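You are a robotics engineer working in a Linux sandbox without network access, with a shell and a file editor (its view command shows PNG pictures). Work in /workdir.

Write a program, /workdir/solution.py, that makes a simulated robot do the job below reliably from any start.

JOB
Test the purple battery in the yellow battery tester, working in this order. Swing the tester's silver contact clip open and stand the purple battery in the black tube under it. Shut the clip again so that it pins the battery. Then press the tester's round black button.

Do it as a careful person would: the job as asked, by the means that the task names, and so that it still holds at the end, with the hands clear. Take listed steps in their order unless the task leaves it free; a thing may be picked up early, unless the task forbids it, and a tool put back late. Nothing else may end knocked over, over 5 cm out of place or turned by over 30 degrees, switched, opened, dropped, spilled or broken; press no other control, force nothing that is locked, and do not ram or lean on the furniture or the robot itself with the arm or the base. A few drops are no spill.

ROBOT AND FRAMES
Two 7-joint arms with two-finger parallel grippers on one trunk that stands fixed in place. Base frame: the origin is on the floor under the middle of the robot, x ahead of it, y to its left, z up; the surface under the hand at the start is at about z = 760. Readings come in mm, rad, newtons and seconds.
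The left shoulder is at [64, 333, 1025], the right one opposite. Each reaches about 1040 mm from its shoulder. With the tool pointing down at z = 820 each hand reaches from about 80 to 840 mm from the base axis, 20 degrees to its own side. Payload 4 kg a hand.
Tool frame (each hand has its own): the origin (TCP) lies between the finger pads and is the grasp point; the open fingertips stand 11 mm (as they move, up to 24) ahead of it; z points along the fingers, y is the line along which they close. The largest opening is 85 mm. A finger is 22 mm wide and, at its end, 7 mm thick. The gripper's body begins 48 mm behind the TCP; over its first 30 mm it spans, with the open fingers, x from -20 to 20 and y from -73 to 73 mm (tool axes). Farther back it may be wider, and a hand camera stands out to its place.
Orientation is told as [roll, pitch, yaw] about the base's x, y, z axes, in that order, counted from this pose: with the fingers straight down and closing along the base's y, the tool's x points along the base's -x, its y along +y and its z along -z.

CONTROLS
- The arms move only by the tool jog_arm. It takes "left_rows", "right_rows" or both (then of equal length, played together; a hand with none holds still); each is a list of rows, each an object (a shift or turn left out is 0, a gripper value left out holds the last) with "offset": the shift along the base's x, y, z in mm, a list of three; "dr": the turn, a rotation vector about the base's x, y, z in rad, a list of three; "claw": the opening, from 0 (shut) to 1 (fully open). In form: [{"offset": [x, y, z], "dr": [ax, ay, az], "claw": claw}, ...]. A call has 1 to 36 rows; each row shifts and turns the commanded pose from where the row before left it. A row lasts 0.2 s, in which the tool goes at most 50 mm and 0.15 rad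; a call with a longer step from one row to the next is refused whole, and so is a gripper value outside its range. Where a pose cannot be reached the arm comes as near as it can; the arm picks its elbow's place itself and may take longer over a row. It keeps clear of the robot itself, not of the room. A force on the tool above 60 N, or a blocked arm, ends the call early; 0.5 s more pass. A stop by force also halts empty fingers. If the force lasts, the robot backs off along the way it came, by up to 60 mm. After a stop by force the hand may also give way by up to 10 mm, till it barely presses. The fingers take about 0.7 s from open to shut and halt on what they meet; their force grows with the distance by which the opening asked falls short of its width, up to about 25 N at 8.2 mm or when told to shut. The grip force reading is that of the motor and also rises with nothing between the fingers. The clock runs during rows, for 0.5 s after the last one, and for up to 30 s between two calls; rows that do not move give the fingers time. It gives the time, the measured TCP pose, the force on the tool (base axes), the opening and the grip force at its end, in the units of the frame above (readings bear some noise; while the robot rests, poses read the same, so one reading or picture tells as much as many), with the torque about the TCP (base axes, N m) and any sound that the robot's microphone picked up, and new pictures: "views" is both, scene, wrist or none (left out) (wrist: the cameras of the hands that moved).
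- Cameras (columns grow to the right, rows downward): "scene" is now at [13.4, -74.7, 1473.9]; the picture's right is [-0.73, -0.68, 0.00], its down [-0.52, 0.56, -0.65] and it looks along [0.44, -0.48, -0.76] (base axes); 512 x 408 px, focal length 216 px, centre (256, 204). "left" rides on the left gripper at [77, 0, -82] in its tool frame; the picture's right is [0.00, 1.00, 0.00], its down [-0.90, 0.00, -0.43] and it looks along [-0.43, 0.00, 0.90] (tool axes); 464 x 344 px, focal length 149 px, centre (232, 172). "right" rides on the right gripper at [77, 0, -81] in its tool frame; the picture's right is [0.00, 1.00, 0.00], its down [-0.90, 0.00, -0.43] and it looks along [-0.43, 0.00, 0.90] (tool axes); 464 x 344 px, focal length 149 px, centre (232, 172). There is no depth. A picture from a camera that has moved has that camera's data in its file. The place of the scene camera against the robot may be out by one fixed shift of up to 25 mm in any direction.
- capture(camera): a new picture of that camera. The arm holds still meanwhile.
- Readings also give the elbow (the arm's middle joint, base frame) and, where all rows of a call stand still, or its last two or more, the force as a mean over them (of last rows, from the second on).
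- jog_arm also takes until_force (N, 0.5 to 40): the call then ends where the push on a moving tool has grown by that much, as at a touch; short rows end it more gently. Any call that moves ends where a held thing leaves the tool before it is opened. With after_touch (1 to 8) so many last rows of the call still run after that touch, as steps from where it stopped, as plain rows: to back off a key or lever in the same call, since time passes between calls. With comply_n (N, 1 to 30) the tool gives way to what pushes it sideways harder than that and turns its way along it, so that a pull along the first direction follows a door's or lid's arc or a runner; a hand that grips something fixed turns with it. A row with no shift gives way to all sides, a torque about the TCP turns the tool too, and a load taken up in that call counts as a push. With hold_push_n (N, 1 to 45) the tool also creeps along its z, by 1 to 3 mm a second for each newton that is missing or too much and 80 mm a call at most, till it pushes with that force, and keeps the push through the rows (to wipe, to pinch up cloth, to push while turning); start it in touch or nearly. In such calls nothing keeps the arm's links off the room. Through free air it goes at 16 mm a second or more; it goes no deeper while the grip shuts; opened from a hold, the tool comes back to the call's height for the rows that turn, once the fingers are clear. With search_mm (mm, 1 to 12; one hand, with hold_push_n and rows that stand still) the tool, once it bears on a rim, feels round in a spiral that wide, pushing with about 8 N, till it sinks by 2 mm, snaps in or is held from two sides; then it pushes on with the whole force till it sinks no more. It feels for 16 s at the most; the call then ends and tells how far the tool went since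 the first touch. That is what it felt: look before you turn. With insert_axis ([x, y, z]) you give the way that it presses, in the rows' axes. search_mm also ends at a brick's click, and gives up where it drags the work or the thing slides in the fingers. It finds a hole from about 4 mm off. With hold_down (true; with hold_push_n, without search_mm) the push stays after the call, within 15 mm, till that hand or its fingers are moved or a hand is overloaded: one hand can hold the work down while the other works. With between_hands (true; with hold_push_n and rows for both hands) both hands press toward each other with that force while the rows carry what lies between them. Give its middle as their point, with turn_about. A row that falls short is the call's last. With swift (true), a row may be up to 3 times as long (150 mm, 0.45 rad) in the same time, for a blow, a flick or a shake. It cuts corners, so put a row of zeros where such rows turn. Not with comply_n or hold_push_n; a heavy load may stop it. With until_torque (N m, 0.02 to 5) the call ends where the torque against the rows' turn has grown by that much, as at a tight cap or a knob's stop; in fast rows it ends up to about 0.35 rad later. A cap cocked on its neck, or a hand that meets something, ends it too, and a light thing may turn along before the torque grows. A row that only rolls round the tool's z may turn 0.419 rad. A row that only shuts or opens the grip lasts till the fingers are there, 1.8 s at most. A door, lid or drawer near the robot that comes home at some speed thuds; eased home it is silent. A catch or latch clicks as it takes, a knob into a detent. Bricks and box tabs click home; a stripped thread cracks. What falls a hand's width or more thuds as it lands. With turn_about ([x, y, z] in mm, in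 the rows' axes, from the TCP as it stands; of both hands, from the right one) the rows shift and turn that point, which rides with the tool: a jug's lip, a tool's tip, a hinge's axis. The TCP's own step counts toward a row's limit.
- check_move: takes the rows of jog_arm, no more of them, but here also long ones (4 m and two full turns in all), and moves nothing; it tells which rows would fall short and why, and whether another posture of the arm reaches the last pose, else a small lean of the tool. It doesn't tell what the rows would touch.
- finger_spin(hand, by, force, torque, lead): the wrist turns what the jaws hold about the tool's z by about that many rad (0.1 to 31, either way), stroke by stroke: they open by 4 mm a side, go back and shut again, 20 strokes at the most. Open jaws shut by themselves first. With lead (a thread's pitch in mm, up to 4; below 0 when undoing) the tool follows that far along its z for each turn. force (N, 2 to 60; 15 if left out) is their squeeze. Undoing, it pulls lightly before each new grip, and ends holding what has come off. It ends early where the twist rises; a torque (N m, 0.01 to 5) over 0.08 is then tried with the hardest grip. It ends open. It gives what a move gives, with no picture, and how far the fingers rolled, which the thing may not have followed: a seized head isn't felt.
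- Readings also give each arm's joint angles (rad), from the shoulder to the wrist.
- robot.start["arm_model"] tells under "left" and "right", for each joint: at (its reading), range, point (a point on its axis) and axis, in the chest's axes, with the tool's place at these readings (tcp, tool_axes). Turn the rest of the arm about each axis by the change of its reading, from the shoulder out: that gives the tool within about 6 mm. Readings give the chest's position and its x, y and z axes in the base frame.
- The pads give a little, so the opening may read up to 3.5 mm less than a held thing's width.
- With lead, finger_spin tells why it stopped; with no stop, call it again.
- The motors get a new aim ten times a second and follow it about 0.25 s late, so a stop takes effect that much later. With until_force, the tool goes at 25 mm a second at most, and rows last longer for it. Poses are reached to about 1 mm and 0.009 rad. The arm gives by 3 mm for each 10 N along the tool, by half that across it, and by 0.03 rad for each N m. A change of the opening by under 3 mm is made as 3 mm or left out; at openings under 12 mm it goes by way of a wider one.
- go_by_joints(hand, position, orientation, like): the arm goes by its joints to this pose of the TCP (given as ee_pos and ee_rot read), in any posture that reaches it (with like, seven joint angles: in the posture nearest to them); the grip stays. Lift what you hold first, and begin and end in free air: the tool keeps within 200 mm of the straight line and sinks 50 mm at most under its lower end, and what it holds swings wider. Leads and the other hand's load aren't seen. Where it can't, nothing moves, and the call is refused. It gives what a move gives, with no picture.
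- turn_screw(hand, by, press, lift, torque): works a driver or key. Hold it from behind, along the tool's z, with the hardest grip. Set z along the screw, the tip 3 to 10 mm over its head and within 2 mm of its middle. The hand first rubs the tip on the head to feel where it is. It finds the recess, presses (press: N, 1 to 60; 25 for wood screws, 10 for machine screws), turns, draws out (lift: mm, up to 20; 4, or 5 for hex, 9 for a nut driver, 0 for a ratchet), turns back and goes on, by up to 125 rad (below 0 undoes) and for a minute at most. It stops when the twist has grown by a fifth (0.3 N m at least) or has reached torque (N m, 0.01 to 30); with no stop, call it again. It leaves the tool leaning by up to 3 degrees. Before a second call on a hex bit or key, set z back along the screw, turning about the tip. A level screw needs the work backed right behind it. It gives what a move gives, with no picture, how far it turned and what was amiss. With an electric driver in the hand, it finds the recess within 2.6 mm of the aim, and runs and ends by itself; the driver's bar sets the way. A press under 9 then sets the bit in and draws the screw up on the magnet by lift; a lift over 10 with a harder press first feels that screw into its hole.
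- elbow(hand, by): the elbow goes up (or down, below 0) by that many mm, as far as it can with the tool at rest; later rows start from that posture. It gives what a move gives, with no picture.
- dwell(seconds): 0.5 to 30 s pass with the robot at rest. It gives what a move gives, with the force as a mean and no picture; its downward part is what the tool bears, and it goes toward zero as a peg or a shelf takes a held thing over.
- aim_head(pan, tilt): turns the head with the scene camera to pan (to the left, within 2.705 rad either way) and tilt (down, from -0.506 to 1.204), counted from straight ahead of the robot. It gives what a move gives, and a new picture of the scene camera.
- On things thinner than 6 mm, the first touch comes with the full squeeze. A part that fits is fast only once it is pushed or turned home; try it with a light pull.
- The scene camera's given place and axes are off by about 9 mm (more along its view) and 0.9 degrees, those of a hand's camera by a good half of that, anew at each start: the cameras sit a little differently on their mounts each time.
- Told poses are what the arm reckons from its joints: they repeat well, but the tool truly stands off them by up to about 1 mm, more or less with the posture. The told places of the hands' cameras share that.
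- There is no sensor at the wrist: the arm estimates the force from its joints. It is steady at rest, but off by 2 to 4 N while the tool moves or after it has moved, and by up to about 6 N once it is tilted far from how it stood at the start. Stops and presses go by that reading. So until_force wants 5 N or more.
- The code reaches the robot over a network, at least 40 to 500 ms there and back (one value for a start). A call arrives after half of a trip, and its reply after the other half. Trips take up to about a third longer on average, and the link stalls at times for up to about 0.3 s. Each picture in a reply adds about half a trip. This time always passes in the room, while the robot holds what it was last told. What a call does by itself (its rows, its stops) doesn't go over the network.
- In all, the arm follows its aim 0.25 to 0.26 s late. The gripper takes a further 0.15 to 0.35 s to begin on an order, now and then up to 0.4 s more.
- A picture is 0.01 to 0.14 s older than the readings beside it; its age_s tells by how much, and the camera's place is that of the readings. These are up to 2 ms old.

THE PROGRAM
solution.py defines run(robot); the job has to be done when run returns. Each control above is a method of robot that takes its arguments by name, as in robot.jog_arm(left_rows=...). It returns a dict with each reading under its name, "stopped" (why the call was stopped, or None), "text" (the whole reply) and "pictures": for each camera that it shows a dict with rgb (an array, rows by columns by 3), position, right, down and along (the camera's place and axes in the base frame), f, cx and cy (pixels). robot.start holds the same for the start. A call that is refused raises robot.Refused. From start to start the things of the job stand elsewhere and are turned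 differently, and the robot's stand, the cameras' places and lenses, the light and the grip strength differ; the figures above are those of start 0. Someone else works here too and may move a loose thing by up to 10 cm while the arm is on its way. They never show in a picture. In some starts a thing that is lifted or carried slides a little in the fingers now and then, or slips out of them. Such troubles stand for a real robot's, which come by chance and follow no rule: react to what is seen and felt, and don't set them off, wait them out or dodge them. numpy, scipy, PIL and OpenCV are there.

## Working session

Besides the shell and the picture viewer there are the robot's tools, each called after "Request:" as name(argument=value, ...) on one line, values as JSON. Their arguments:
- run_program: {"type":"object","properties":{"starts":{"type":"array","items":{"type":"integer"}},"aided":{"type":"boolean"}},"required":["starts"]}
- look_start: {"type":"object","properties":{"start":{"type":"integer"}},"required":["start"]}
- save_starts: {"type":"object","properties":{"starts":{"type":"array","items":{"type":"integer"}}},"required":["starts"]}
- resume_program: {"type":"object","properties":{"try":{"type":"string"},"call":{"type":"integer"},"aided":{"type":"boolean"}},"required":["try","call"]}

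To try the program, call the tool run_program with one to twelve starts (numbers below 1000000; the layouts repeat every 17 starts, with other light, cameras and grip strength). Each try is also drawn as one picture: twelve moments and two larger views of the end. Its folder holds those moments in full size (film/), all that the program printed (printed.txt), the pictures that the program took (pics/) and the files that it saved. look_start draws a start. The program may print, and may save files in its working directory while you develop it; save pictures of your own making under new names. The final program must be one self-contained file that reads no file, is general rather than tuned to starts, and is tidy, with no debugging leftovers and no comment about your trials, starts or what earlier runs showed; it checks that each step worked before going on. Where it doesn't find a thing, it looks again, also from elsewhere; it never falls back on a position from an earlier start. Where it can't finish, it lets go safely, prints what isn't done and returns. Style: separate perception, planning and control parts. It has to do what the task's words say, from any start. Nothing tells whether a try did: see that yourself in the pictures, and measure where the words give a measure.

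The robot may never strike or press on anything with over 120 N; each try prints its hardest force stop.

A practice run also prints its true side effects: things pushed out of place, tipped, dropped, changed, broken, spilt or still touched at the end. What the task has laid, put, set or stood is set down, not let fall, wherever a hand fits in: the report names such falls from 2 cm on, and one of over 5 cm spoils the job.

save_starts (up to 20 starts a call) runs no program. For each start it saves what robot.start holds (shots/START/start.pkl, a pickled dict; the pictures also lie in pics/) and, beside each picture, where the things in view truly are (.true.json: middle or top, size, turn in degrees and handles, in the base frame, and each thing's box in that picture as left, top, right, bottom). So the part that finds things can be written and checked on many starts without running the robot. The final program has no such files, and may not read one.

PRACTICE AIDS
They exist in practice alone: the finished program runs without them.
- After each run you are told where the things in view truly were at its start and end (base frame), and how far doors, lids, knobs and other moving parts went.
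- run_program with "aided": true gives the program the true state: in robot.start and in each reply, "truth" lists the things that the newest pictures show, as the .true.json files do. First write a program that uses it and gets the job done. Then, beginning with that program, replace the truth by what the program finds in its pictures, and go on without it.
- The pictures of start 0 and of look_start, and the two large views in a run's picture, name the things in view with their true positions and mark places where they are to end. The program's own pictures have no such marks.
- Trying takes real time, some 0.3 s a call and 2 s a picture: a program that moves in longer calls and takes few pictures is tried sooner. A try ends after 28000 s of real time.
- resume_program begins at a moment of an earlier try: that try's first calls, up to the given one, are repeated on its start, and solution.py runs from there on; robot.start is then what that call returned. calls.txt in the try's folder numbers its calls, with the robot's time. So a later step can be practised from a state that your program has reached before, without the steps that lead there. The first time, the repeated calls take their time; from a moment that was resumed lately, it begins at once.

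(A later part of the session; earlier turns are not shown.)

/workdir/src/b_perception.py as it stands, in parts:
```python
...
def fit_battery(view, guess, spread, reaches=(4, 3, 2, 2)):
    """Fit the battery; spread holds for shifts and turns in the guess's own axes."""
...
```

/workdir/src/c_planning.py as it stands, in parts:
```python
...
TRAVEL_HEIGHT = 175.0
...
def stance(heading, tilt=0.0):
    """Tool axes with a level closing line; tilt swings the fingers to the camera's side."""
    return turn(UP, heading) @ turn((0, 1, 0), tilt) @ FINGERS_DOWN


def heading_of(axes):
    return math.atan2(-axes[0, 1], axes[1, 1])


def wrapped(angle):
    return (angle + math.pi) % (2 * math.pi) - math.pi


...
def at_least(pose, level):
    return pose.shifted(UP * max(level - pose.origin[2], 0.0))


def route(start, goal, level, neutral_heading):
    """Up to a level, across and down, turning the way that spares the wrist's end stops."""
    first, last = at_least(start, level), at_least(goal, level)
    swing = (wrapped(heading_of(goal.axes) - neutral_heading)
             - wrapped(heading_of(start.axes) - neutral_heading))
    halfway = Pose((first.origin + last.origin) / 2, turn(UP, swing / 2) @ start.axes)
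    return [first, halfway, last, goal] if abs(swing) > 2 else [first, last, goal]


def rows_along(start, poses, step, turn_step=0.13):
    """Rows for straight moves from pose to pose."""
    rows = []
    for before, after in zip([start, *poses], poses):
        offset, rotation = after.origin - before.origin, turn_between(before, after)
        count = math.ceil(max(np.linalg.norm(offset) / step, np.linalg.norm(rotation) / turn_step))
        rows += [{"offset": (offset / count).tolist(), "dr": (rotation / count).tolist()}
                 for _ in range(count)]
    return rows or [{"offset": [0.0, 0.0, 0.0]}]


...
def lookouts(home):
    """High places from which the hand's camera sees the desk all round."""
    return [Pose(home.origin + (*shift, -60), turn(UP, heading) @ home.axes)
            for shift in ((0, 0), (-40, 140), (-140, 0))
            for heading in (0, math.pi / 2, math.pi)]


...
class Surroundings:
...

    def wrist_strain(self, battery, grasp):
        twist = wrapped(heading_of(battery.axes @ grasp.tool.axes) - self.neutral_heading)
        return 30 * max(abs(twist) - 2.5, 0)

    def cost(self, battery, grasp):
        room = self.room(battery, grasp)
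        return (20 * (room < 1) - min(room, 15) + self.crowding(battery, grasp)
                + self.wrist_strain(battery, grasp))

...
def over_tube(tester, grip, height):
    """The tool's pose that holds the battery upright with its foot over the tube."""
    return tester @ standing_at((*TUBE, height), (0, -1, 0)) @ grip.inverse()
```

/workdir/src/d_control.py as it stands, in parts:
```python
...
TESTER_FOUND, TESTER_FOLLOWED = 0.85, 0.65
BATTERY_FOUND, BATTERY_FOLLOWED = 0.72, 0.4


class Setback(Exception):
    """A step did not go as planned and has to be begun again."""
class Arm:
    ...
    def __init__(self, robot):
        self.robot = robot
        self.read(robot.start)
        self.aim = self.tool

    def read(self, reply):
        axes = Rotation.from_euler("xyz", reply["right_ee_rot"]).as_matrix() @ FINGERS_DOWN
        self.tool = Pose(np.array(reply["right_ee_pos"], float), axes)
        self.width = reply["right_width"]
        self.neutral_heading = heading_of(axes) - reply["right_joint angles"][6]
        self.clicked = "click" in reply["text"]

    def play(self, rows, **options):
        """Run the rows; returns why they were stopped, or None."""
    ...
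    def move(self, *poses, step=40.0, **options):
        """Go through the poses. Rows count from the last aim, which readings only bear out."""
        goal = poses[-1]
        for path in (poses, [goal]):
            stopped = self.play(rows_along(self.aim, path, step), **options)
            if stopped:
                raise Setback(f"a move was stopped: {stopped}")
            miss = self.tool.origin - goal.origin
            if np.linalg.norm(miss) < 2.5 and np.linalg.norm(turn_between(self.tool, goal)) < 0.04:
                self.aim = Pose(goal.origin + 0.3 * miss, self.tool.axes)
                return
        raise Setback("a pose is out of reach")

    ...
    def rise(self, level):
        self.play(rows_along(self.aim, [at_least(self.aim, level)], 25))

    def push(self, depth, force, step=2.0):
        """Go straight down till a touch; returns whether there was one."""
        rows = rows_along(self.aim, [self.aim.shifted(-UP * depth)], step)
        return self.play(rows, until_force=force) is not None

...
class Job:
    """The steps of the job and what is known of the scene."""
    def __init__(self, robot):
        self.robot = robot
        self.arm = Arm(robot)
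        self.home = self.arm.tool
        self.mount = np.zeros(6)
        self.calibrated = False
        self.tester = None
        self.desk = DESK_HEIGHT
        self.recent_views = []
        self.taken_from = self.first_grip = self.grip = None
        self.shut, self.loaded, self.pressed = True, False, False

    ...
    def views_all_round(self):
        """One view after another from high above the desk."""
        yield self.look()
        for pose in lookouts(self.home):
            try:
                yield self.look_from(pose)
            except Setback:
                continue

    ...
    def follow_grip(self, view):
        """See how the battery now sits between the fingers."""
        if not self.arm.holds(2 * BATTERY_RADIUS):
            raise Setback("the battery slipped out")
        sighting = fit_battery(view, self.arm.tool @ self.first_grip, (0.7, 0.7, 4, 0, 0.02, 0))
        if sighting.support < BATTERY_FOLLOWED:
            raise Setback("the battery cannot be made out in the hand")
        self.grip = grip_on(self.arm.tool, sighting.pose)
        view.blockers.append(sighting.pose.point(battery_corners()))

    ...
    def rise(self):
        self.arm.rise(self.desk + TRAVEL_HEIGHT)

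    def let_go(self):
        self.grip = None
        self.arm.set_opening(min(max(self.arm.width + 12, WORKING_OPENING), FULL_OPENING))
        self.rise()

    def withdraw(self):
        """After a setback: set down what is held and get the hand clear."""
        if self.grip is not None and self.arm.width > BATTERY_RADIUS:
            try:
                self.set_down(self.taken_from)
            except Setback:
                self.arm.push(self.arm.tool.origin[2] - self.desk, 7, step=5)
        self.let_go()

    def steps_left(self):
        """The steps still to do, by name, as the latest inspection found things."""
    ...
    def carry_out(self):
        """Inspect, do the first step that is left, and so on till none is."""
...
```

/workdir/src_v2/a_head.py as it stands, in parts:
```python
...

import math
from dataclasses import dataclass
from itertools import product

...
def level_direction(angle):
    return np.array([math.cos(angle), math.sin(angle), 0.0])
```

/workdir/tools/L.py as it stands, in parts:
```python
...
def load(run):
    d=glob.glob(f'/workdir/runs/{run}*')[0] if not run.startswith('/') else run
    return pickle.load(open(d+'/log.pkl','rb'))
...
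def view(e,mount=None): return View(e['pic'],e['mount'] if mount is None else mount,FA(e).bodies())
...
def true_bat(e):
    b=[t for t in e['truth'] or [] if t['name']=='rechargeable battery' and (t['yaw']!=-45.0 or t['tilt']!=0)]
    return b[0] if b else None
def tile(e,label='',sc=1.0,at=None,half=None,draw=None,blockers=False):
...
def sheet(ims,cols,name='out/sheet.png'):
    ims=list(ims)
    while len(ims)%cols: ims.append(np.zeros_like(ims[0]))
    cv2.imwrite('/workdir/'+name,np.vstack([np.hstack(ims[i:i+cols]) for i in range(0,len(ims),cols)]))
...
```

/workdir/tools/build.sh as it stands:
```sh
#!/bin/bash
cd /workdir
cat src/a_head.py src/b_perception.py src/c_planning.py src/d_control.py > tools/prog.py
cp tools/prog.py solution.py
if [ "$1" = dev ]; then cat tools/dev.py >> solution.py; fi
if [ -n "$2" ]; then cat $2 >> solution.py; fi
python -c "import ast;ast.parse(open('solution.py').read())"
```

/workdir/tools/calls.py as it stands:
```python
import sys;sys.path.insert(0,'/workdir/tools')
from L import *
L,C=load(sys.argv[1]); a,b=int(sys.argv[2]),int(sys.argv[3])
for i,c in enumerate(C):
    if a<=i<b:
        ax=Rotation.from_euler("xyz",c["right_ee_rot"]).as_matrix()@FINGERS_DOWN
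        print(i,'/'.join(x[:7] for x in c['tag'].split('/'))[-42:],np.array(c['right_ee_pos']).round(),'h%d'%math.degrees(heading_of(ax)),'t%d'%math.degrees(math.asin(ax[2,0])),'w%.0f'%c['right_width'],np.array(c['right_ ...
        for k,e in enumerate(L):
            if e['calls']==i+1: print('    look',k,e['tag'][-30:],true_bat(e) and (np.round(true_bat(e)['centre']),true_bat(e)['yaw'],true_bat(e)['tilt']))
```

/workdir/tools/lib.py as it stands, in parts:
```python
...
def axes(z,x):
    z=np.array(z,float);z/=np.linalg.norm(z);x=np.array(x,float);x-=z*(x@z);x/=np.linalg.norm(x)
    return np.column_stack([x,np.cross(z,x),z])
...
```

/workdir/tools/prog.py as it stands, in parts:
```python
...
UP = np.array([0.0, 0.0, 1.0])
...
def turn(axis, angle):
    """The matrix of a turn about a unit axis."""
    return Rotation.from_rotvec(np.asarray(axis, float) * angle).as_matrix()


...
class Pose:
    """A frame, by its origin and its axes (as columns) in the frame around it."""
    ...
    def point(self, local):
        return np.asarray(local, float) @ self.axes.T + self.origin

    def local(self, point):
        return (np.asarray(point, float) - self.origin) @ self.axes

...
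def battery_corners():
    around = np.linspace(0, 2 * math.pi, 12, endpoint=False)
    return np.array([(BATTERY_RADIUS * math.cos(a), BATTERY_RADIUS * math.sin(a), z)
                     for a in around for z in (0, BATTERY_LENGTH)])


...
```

View /workdir/runs/014_start3/film.png

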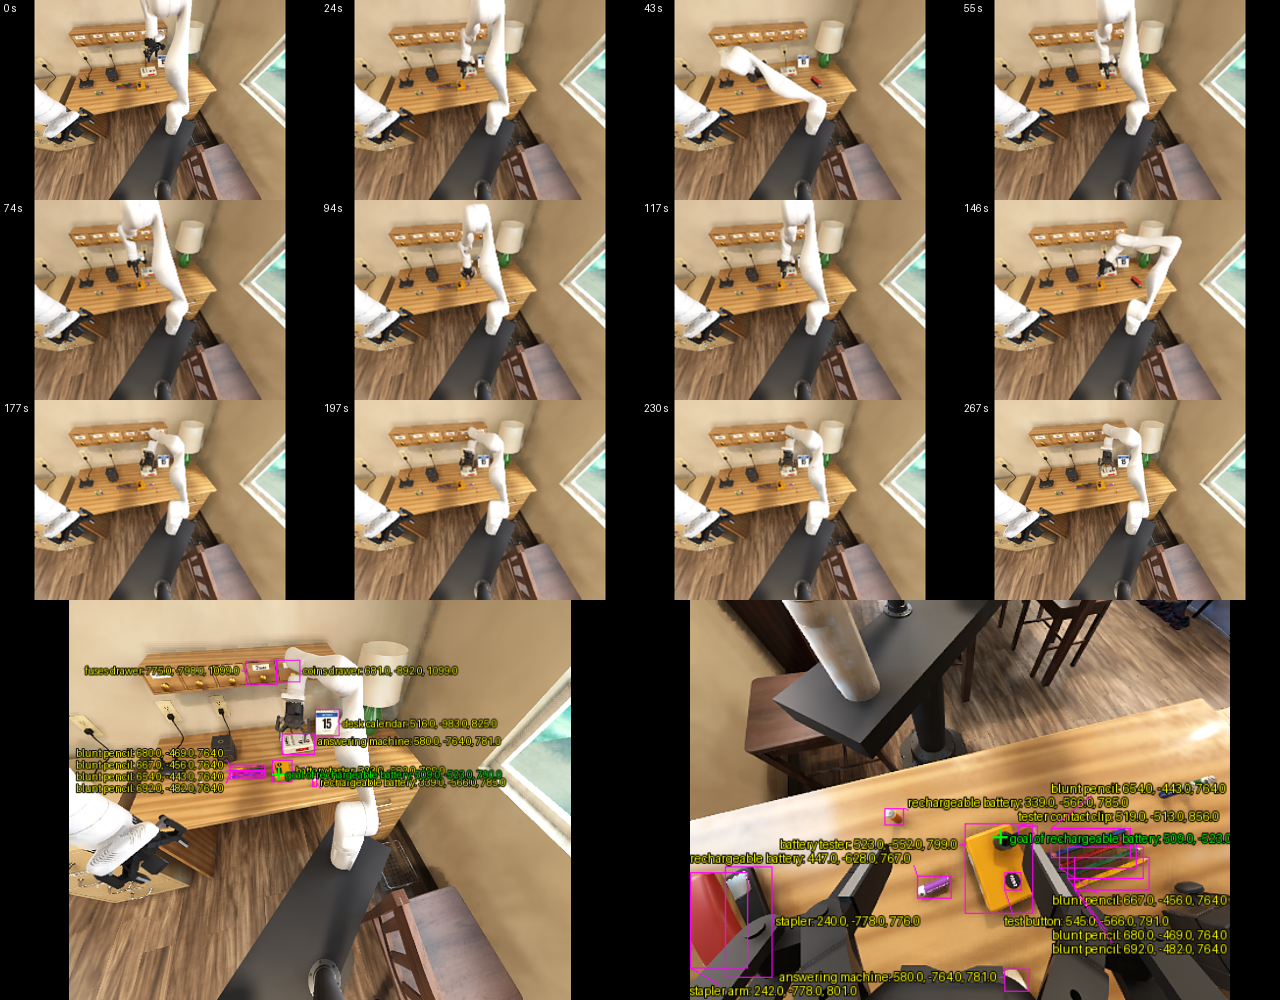

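```bash
cd /workdir && export OMP_NUM_THREADS=1 OPENBLAS_NUM_THREADS=1 && cat > /tmp/a.py <<'EOF'
import sys;sys.path.insert(0,'/workdir/tools')
from L import *
ims=[]
for r in ('014_start0','014_start2','014_start3'):
    L,C=load(r); g0=None
    es=[(i,e) for i,e in enumerate(L) if 'line_up' in e['tag'] and e['width']>8]
    for i,e in es:
        g0=g0 or e['grip']; v=view(e); G=Pose(*e['tool'])@Pose(*g0)
        f=fit_battery(v,G,(.7,.7,4,0,.02,0)); b=true_bat(e)
        print(r,i,round(f.support,2),f.pose.point(UP*25)-b['centre'],G.point(UP*25)-b['centre'],b['tilt'],f.pose.axes[:,2])
        ims.append(tile(e,f'{r[-1]} {i}',3,at=G.point(UP*25),half=55,draw=f.pose.point(battery_corners()),blockers=True))
sheet(ims,3)
EOF
python /tmp/a.py; python tools/calls.py 014_start0 44 60 | grep -v look; python tools/calls.py 014_start2 44 60 | grep -v look
```

```text
014_start0 29 0.63 [-0.82 -0.02  0.32] [-0.04 -1.18  0.48] 2 [-0. -0.  1.]
014_start0 30 0.86 [-0.57 -0.06  0.27] [-0.16 -0.97  0.18] 2 [ 0. -0.  1.]
014_start0 31 0.68 [-0.43 -0.42  0.34] [ 0.1  -1.23  0.08] 2 [-0. -0.  1.]
014_start2 29 0.73 [ 0.62 -0.07  1.47] [0.32 0.   2.2 ] 2 [-0.  0.  1.]
014_start2 30 0.68 [-0.73 -0.47  1.39] [-0.9  -0.45  1.16] 2 [-0. -0.  1.]
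014_start2 31 0.53 [-0.37 -0.24  0.96] [-0.69  0.03  0.96] 2 [-0.  0.  1.]
014_start3 29 0.59 [-0.18 -1.12  1.09] [-0.36 -1.51 -0.93] 1 [0.   0.01 1.  ]
014_start3 30 0.39 [-0.16 -1.26  2.05] [-0.49 -1.28 -0.23] 1 [-0.  0.  1.]
47 load_ba/take/travel/travel/move [ 490. -332.  935.] h-64 t43 w85 [-0.8  1.1 -1.   1.2  0.2  1.6  1.8] 0  
48 load_ba/take/travel/travel/move [ 494. -331.  881.] h-43 t50 w85 [-0.7  1.3 -1.1  1.1  0.3  1.8  2.1] 41  
49 load_ba/take/set_ope [ 494. -331.  881.] h-44 t50 w30 [-0.7  1.3 -1.1  1.1  0.3  1.8  2.1] 0  
50 load_ba/take/move [ 492. -333.  819.] h-45 t49 w30 [-0.7  1.4 -1.   1.1  0.4  1.7  2.1] 13  
51 load_ba/take/move [ 492. -332.  786.] h-44 t50 w30 [-0.7  1.4 -1.   1.1  0.4  1.7  2.2] 7  
52 load_ba/take/set_ope [ 492. -332.  787.] h-44 t50 w14 [-0.7  1.4 -1.   1.1  0.4  1.7  2.2] 0  
53 load_ba/_f_inse/insert_/travel/travel/move [ 451. -406.  937.] h-166 t49 w14 [-1.6  0.7 -1.4  2.5 -0.5 -0.3  1.3] 0  SHORT
54 load_ba/_f_inse/insert_/travel/travel/move [ 431. -444.  936.] h134 t14 w14 [-1.7  0.5 -1.2  2.4 -1.   0.2  0.7] 46  
55 load_ba/_f_inse/insert_/travel/travel/move [ 401. -497.  934.] h45 t-39 w14 [-1.3  0.4 -0.4  2.  -0.7  0.9 -0.9] 13  
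56 ad_ba/_f_inse/insert_/<genexp/line_up/move [ 401. -496.  881.] h45 t-39 w14 [-1.3  0.6 -0.4  2.1 -0.7  0.8 -0.8] 6  
57 ad_ba/_f_inse/insert_/<genexp/line_up/move [ 400. -497.  870.] h44 t-39 w14 [-1.3  0.6 -0.4  2.1 -0.7  0.8 -0.8] 2  
58 ad_ba/_f_inse/insert_/<genexp/line_up/move [ 400. -498.  869.] h45 t-39 w14 [-1.3  0.6 -0.4  2.1 -0.7  0.8 -0.8] 1  
59 load_ba/_f_inse/insert_/push [ 400. -497.  842.] h45 t-39 w14 [-1.3  0.7 -0.4  2.1 -0.8  0.7 -0.8] 16 stopped in row 16 (right hand) 
47 load_ba/take/travel/travel/move [ 522. -299.  881.] h74 t50 w85 [ 0.1  1.  -0.7  1.3  1.   1.8 -2.8] 11  
48 load_ba/take/set_ope [ 522. -299.  881.] h74 t50 w30 [ 0.1  1.  -0.7  1.3  1.   1.8 -2.8] 0  
49 load_ba/take/move [ 520. -300.  819.] h76 t49 w30 [ 0.1  1.1 -0.7  1.3  1.   1.8 -2.9] 13  
50 load_ba/take/move [ 521. -299.  787.] h75 t50 w30 [ 0.2  1.2 -0.6  1.3  1.   1.7 -2.9] 7  
51 load_ba/take/set_ope [ 521. -299.  787.] h75 t50 w14 [ 0.2  1.2 -0.6  1.3  1.   1.7 -2.9] 0  
52 load_ba/_f_inse/insert_/travel/travel/move [ 521. -299.  936.] h74 t49 w14 [ 0.2  1.  -0.6  1.3  0.9  1.9 -2.7] 0  SHORT
53 load_ba/_f_inse/insert_/travel/travel/move [ 521. -299.  936.] h74 t49 w14 [ 0.2  1.  -0.6  1.3  0.9  1.9 -2.7] 53  SHORT
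54 load_ba/_f_inse/insert_/travel/travel/move [ 473. -486.  935.] h44 t-40 w14 [-1.6  0.9 -1.3  1.9  0.2  0.7 -1.9] 13  
55 ad_ba/_f_inse/insert_/<genexp/line_up/move [ 472. -487.  882.] h45 t-39 w14 [-1.5  0.9 -1.2  2.   0.3  0.6 -1.9] 6  
56 ad_ba/_f_inse/insert_/<genexp/line_up/move [ 472. -486.  871.] h45 t-39 w14 [-1.5  1.  -1.1  2.   0.3  0.5 -1.9] 2  
57 ad_ba/_f_inse/insert_/<genexp/line_up/move [ 473. -487.  870.] h45 t-39 w14 [-1.5  1.  -1.1  2.   0.3  0.6 -1.9] 1  
58 load_ba/_f_inse/insert_/push [ 474. -487.  843.] h45 t-39 w14 [-1.5  1.  -1.1  2.   0.3  0.5 -1.9] 16 stopped in row 16 (right hand) 
59 load_ba/_f_inse/insert_/let_go/set_ope [ 474. -487.  843.] h45 t-39 w30 [-1.5  1.  -1.1  2.   0.3  0.5 -1.9] 0  
```

View /workdir/out/sheet.png

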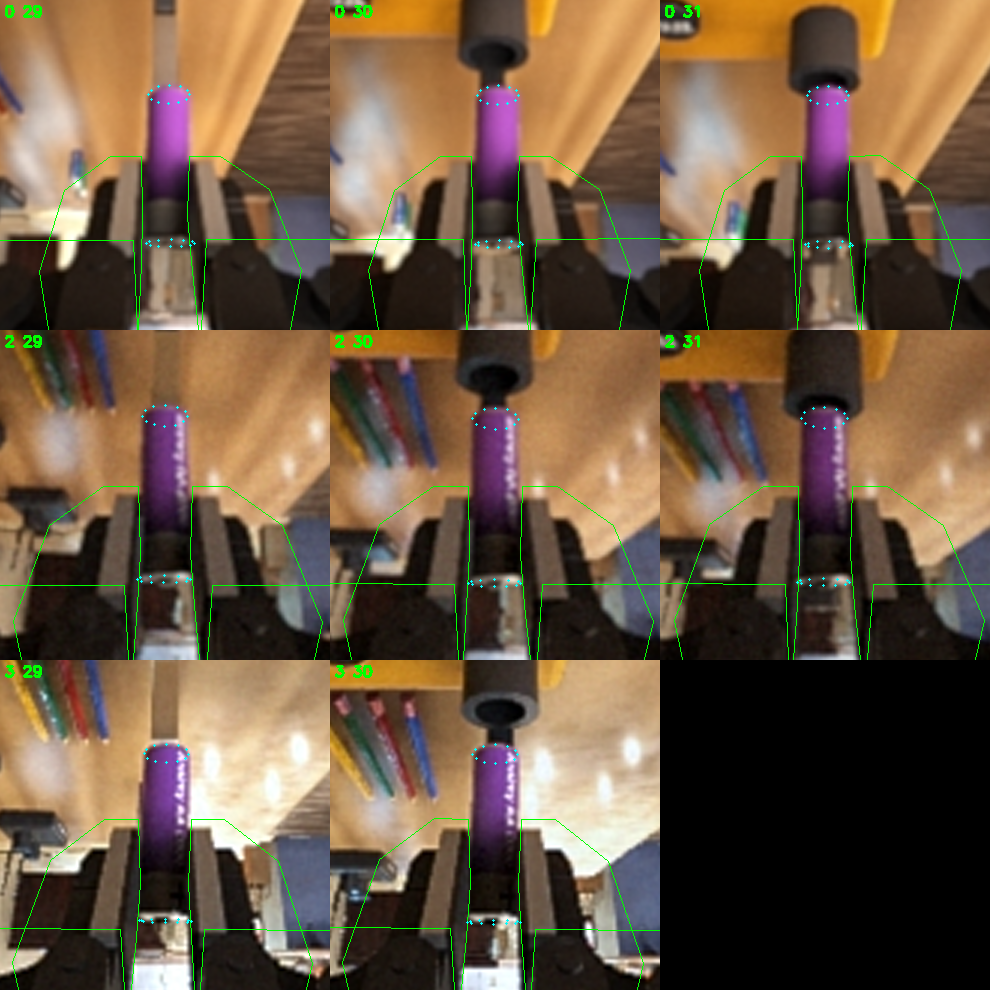

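```bash
cd /workdir && python - <<'EOF'
p='src/c_planning.py'; s=open(p).read()
old=s[s.index('def route('):s.index('def rows_along(')]
new='''def route(start, goal, level, neutral_heading):
    """Up to a level, across and down. Wide turns are made upright and spare the end stops."""
    first, last = at_least(start, level), at_least(goal, level)
    twists = [wrapped(heading_of(pose.axes) - neutral_heading) for pose in (start, goal)]
    if abs(twists[1] - twists[0]) < 1.2:
        return [first, last, goal]
    places = np.linspace(first.origin, last.origin, 3) + 20 * UP
    turning = [Pose(place, stance(neutral_heading + twist))
               for place, twist in zip(places, np.linspace(*twists, 3))]
    return [first, *turning, last, goal]


'''
s=s.replace(old,new)
old=s[s.index('    def wrist_strain('):s.index('    def cost(')]
new='''    def wrist_strain(self, battery, grasp):
        """Grows near the wrist's end stops, and where fingers leaning outward straighten it."""
        axes = battery.axes @ grasp.tool.axes
        twist = wrapped(heading_of(axes) - self.neutral_heading)
        outward = -axes[:, 2] @ level_direction(self.neutral_heading)
        return 30 * (max(abs(twist) - 2.5, 0) + max(abs(outward) - 0.4, 0))

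'''
s=s.replace(old,new)
open(p,'w').write(s)

p='src/d_control.py'; s=open(p).read()
s=s.replace("BATTERY_FOUND, BATTERY_FOLLOWED = 0.72, 0.4\n","BATTERY_FOUND, BATTERY_FOLLOWED, BATTERY_HELD = 0.72, 0.4, 0.25\n")
s=s.replace('''        if sighting.support < BATTERY_FOLLOWED:
            raise Setback("the battery cannot''','''        if sighting.support < BATTERY_HELD:
            raise Setback("the battery cannot''')
s=s.replace('''        self.robot = robot
        self.read(robot.start)
        self.aim = self.tool
''','''        self.robot = robot
        self.neutral_heading = math.pi
        self.read(robot.start)
        self.aim = self.home = self.tool
        self.home_joints = self.joints
''')
s=s.replace('''        self.neutral_heading = heading_of(axes) - reply["right_joint angles"][6]
        self.clicked = "click" in reply["text"]
''','''        self.joints = np.array(reply["right_joint angles"], float)
        self.clicked = "click" in reply["text"]
        if axes[2, 2] < -0.93:
            self.neutral_heading = heading_of(axes) - self.joints[6]
''')
s=s.replace("for path in (poses, [goal]):","for path in (poses, poses[-2:]):")
s=s.replace('''    def push(self, depth''','''    def unwind(self):
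        """Go back to the first posture if the arm has wound itself far from it."""
        if abs(self.joints - self.home_joints)[:6].max() > 1.5:
            self.rise(self.home.origin[2] - 50)
            start = self.robot.start
            with suppress(self.robot.Refused):
                self.read(self.robot.go_by_joints(
                    hand="right", position=start["right_ee_pos"],
                    orientation=start["right_ee_rot"], like=start["right_joint angles"]))
            self.aim = self.tool

    def push(self, depth''')
s=s.replace("        self.home = self.arm.tool\n","")
s=s.replace("lookouts(self.home)","lookouts(self.arm.home)")
s=s.replace('''                self.arm.push(self.arm.tool.origin[2] - self.desk, 7, step=5)
        self.let_go()
''','''                self.arm.push(self.arm.tool.origin[2] - self.desk, 7, step=5)
        self.let_go()
        self.arm.unwind()
''')
open(p,'w').write(s)
p='src/a_head.py'; s=open(p).read()
s=s.replace("import math\nfrom dataclasses","import math\nfrom contextlib import suppress\nfrom dataclasses")
open(p,'w').write(s)
EOF
grep -n "" runs/014_start3/calls.txt | sed -n 95,125p | cut -c1-110; python - <<'EOF'
import pickle
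for n in range(0,17,4):
    s=pickle.load(open(f'/workdir/shots/{n}/start.pkl','rb')); print(s['right_ee_pos'],type(s['right_ee_pos']),s['right_ee_rot'],s['right_joint angles'])
print([j['range'] for j in s['arm_model']['right']['joints']] if 'joints' in s['arm_model']['right'] else s['arm_model']['right'])
EOF
```

```text
95:95 162.8 s jog_arm
96:96 164.2 s jog_arm
97:97 166.1 s jog_arm
98:98 167.5 s jog_arm
99:99 168.4 s jog_arm
100:100 170.0 s jog_arm
101:101 173.0 s jog_arm
102:102 173.9 s jog_arm
103:103 174.8 s jog_arm
104:104 175.8 s jog_arm
105:105 176.7 s jog_arm
106:106 177.9 s jog_arm
107:107 178.8 s jog_arm
108:108 179.8 s jog_arm
109:109 180.7 s jog_arm
110:110 181.6 s jog_arm
111:111 182.6 s jog_arm
112:112 183.5 s jog_arm
113:113 184.5 s jog_arm
114:114 185.4 s jog_arm
115:115 186.4 s jog_arm
116:116 187.4 s jog_arm
117:117 188.3 s jog_arm
118:118 189.2 s jog_arm
119:119 190.2 s jog_arm
120:120 191.1 s jog_arm
121:121 192.1 s jog_arm
122:122 193.0 s jog_arm
123:123 194.0 s jog_arm
124:124 194.9 s jog_arm
125:125 195.9 s jog_arm
[446.2, -530.9, 1100.0] <class 'list'> [0.0, 0.0, 0.002] [0.012, 0.328, 0.726, 1.356, -0.216, 1.536, -2.447]
[387.6, -601.2, 1056.8] <class 'list'> [0.0, 0.0, 0.002] [-0.525, 0.281, 0.229, 1.494, -0.065, 1.374, -2.381]
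[353.7, -523.8, 1076.9] <class 'list'> [0.002, 0.0, 0.002] [-0.194, 0.099, 0.443, 1.663, -0.044, 1.391, -2.498]
[382.1, -520.8, 1026.1] <class 'list'> [0.0, 0.0, 0.0] [0.007, 0.201, 0.667, 1.737, -0.131, 1.248, -2.45]
[404.3, -525.1, 1110.8] <class 'list'> [0.002, 0.0, 0.0] [-0.106, 0.202, 0.529, 1.443, -0.103, 1.522, -2.51]
{'at': [-0.10647, 0.20316, 0.52849, 1.44391, -0.10297, 1.52245, -2.50996], 'range': [[-3.05433, 3.05433], [-2.19911, 2.19911], [-3.05433, 3.05433], [0.03491, 2.53073], [-3.05433, 3.05433], [-2.04204, 2.04204], [-3.05433, 3.05433]], 'point': [[60.0, -330.0, -128.4], [59.4, -335.3, 0.0], [101.0, -346.2, 206.1], [146.9, -345.6, 411.5], [318.7, -463.2, 400.6], [404.2, -525.5, 395.4], [404.3, -525.2, 227.9]], 'axis': [[0.0, 0.0, 1.0], [0.1063, 0.9943, 0.0], [-0.2006, 0.0214, -0.9794], [0.5829, 0.8062, -0.1018], [-0.8065, 0.5893, 0.049], [0.59, 0.8074, 0.0009], [0.0001, -0.0012, 1.0]], 'slides': [False, False, False, False, False, False, False], 'tcp': [404.3, -525.0, 85.9], 'tool_axes': [[-1.0, -0.0007, 0.0001], [-0.0006, 1.0, 0.0012], [-0.0001, 0.0012, -1.0]]}
```

```bash
cd /workdir && python - <<'EOF'
import pickle
s=pickle.load(open('/workdir/shots/3/start.pkl','rb'))
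d={k:s[k] for k in('right_ee_pos','right_ee_rot','right_joint angles')}
open('tools/f_unwind.py','w').write(f'''
def run(robot):
    now=dict(robot.start)
    robot.start.update({d!r})
    job=Job(robot)
    job.arm.read(now); job.arm.aim=job.arm.tool
    print(job.arm.joints)
    job.arm.unwind()
    print(job.arm.joints,job.arm.tool.origin)
    try: job.carry_out()
    finally: pickle.dump((_LOG,_CALLS),open('log.pkl','wb'))
''')
EOF
tools/build.sh dev tools/f_unwind.py
```

```text
(no output)
```

Request:
resume_program(try="014_start3", call=104, aided=true)

```text
start 3: the program ran to its end; ended at 334 s after 86 calls; force stops 0; side effects: none; picture: runs/015_start3/film.png
truly, at the start (base frame, mm): tester contact clip middle [509.0, -524.0, 840.0], turned to -0.0 degrees (shut 0.0, open 100.0); rechargeable battery middle [448.0, -577.0, 785.0], turned 139.0 degrees; tester well top [510.0, -523.0, 790.0], turned -45.0 degrees; test button middle [544.0, -566.0, 791.0], slid to -0.0 (shut 0.0, open 2.0); rechargeable battery middle [339.0, -566.0, 785.0], turned -45.0 degrees; battery tester middle [523.0, -552.0, 799.0], turned -45.0 degrees; play button middle [548.0, -760.0, 803.0], slid to -0.0 (shut 0.0, open 2.0); erase button middle [521.0, -787.0, 803.0], slid to -0.0 (shut 0.0, open 2.0); stapler arm middle [242.0, -778.0, 801.0], turned to -0.0 degrees (shut 0.0, open 9.0); answering machine middle [580.0, -764.0, 781.0], turned -135.0 degrees; stapler middle [240.0, -778.0, 776.0], turned -25.0 degrees; coins drawer middle [681.0, -892.0, 1099.0], slid to 0.0 (shut 0.0, open 125.0); buttons drawer middle [587.0, -986.0, 1099.0], slid to 0.0 (shut 0.0, open 125.0); fuses drawer middle [775.0, -798.0, 1099.0], slid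 to 0.0 (shut 0.0, open 125.0); blunt pencil middle [654.0, -443.0, 764.0], turned -135.0 degrees; blunt pencil middle [667.0, -456.0, 764.0], turned -135.0 degrees
truly, at the end (base frame, mm): tester contact clip middle [509.0, -525.0, 841.0], turned to 3.8 degrees (shut 0.0, open 100.0); rechargeable battery middle [510.0, -522.0, 815.0], turned -66.0 degrees; tester well top [510.0, -523.0, 790.0], turned -42.0 degrees; test button middle [546.0, -566.0, 791.0], slid to -0.0 (shut 0.0, open 2.0); battery tester middle [524.0, -552.0, 799.0], turned -42.0 degrees; rechargeable battery middle [339.0, -566.0, 785.0], turned -45.0 degrees; play button middle [548.0, -760.0, 803.0], slid to -0.0 (shut 0.0, open 2.0); erase button middle [521.0, -787.0, 803.0], slid to -0.0 (shut 0.0, open 2.0); answering machine middle [580.0, -764.0, 781.0], turned -135.0 degrees; blunt pencil middle [654.0, -443.0, 764.0], turned -135.0 degrees; blunt pencil middle [667.0, -456.0, 764.0], turned -135.0 degrees; blunt pencil middle [680.0, -469.0, 764.0], turned -135.0 degrees; blunt pencil middle [692.0, -482.0, 764.0], turned -135.0 degrees; fuses drawer middle [775.0, -798.0, 1099.0], slid to 0.0 (shut 0.0, open 125.0); coins drawer middle [681.0, -892.0, 1099.0], slid to 0.0 (shut 0.0, open 125.0); keys drawer middle [869.0, -704.0, 1099.0], slid to 0.0 (shut 0.0, open 125.0)
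truly, parts that move: tester contact clip turns from 0 (shut) to 100 (open) degrees: -0 at the start, -0 to 100 on the way, 3.8 at the end; test button slides from 0 (shut) to 2 (open) mm: -0 at the start, -0 to 2.5 on the way, -0 at the end; play button slides from 0 (shut) to 2 (open) mm: -0 at the start, -0 to -0 on the way, -0 at the end; erase button slides from 0 (shut) to 2 (open) mm: -0 at the start, -0 to -0 on the way, -0 at the end; stapler arm turns from 0 (shut) to 9 (open) degrees: -0 at the start, -0 to -0 on the way, -0 at the end; coins drawer slides from 0 (shut) to 125 (open) mm: 0 at the start, 0 to 0 on the way, 0 at the end; buttons drawer slides from 0 (shut) to 125 (open) mm: 0 at the start, 0 to 0 on the way, 0 at the end; fuses drawer slides from 0 (shut) to 125 (open) mm: 0 at the start, 0 to 0 on the way, 0 at the end
[-1.033  1.239 -0.866  0.649 -2.988 -2.053 -0.913]
[-0.494  0.333  0.304  1.398 -0.099  1.428 -2.344] [ 402.1 -618.6 1066.5]
Next: stand the battery in the tube.
Next: shut the clip.
Next: press the button.
Done: the battery is pinned and tested.
```

```bash
cd /workdir && cat > tools/f_drop2.py <<'EOF'

# ---- fault injection: let the battery go somewhere on the first carry
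_ins=Job.insert_battery
_state={'n':0}
def _f_insert(self):
    _state['n']+=1
    if _state['n']==1:
        rng=np.random.default_rng(int(abs(self.taken_from.origin[0]*1000))%100000)
        goal=over_tube(self.tester,self.grip,122); f=rng.uniform(0.0,1.05); tilt=rng.uniform(0.0,0.2); a=rng.uniform(0,6.28)
        P=at_least(self.arm.aim,self.desk+TRAVEL_HEIGHT)
        Q=Pose(P.origin+f*(goal.origin-P.origin),turn(level_direction(a),tilt)@P.axes)
        print('INJECT drop',round(f,2),round(tilt,2),self.tester.local(Q.origin).round())
        self.arm.move(P,Q,step=25)
        self.arm.play([{"claw":0.4},{},{},{},{},{"claw":0},{},{},{}])
    return _ins(self)
Job.insert_battery=_f_insert
EOF
tools/build.sh dev tools/f_drop2.py
```

```text
(no output)
```

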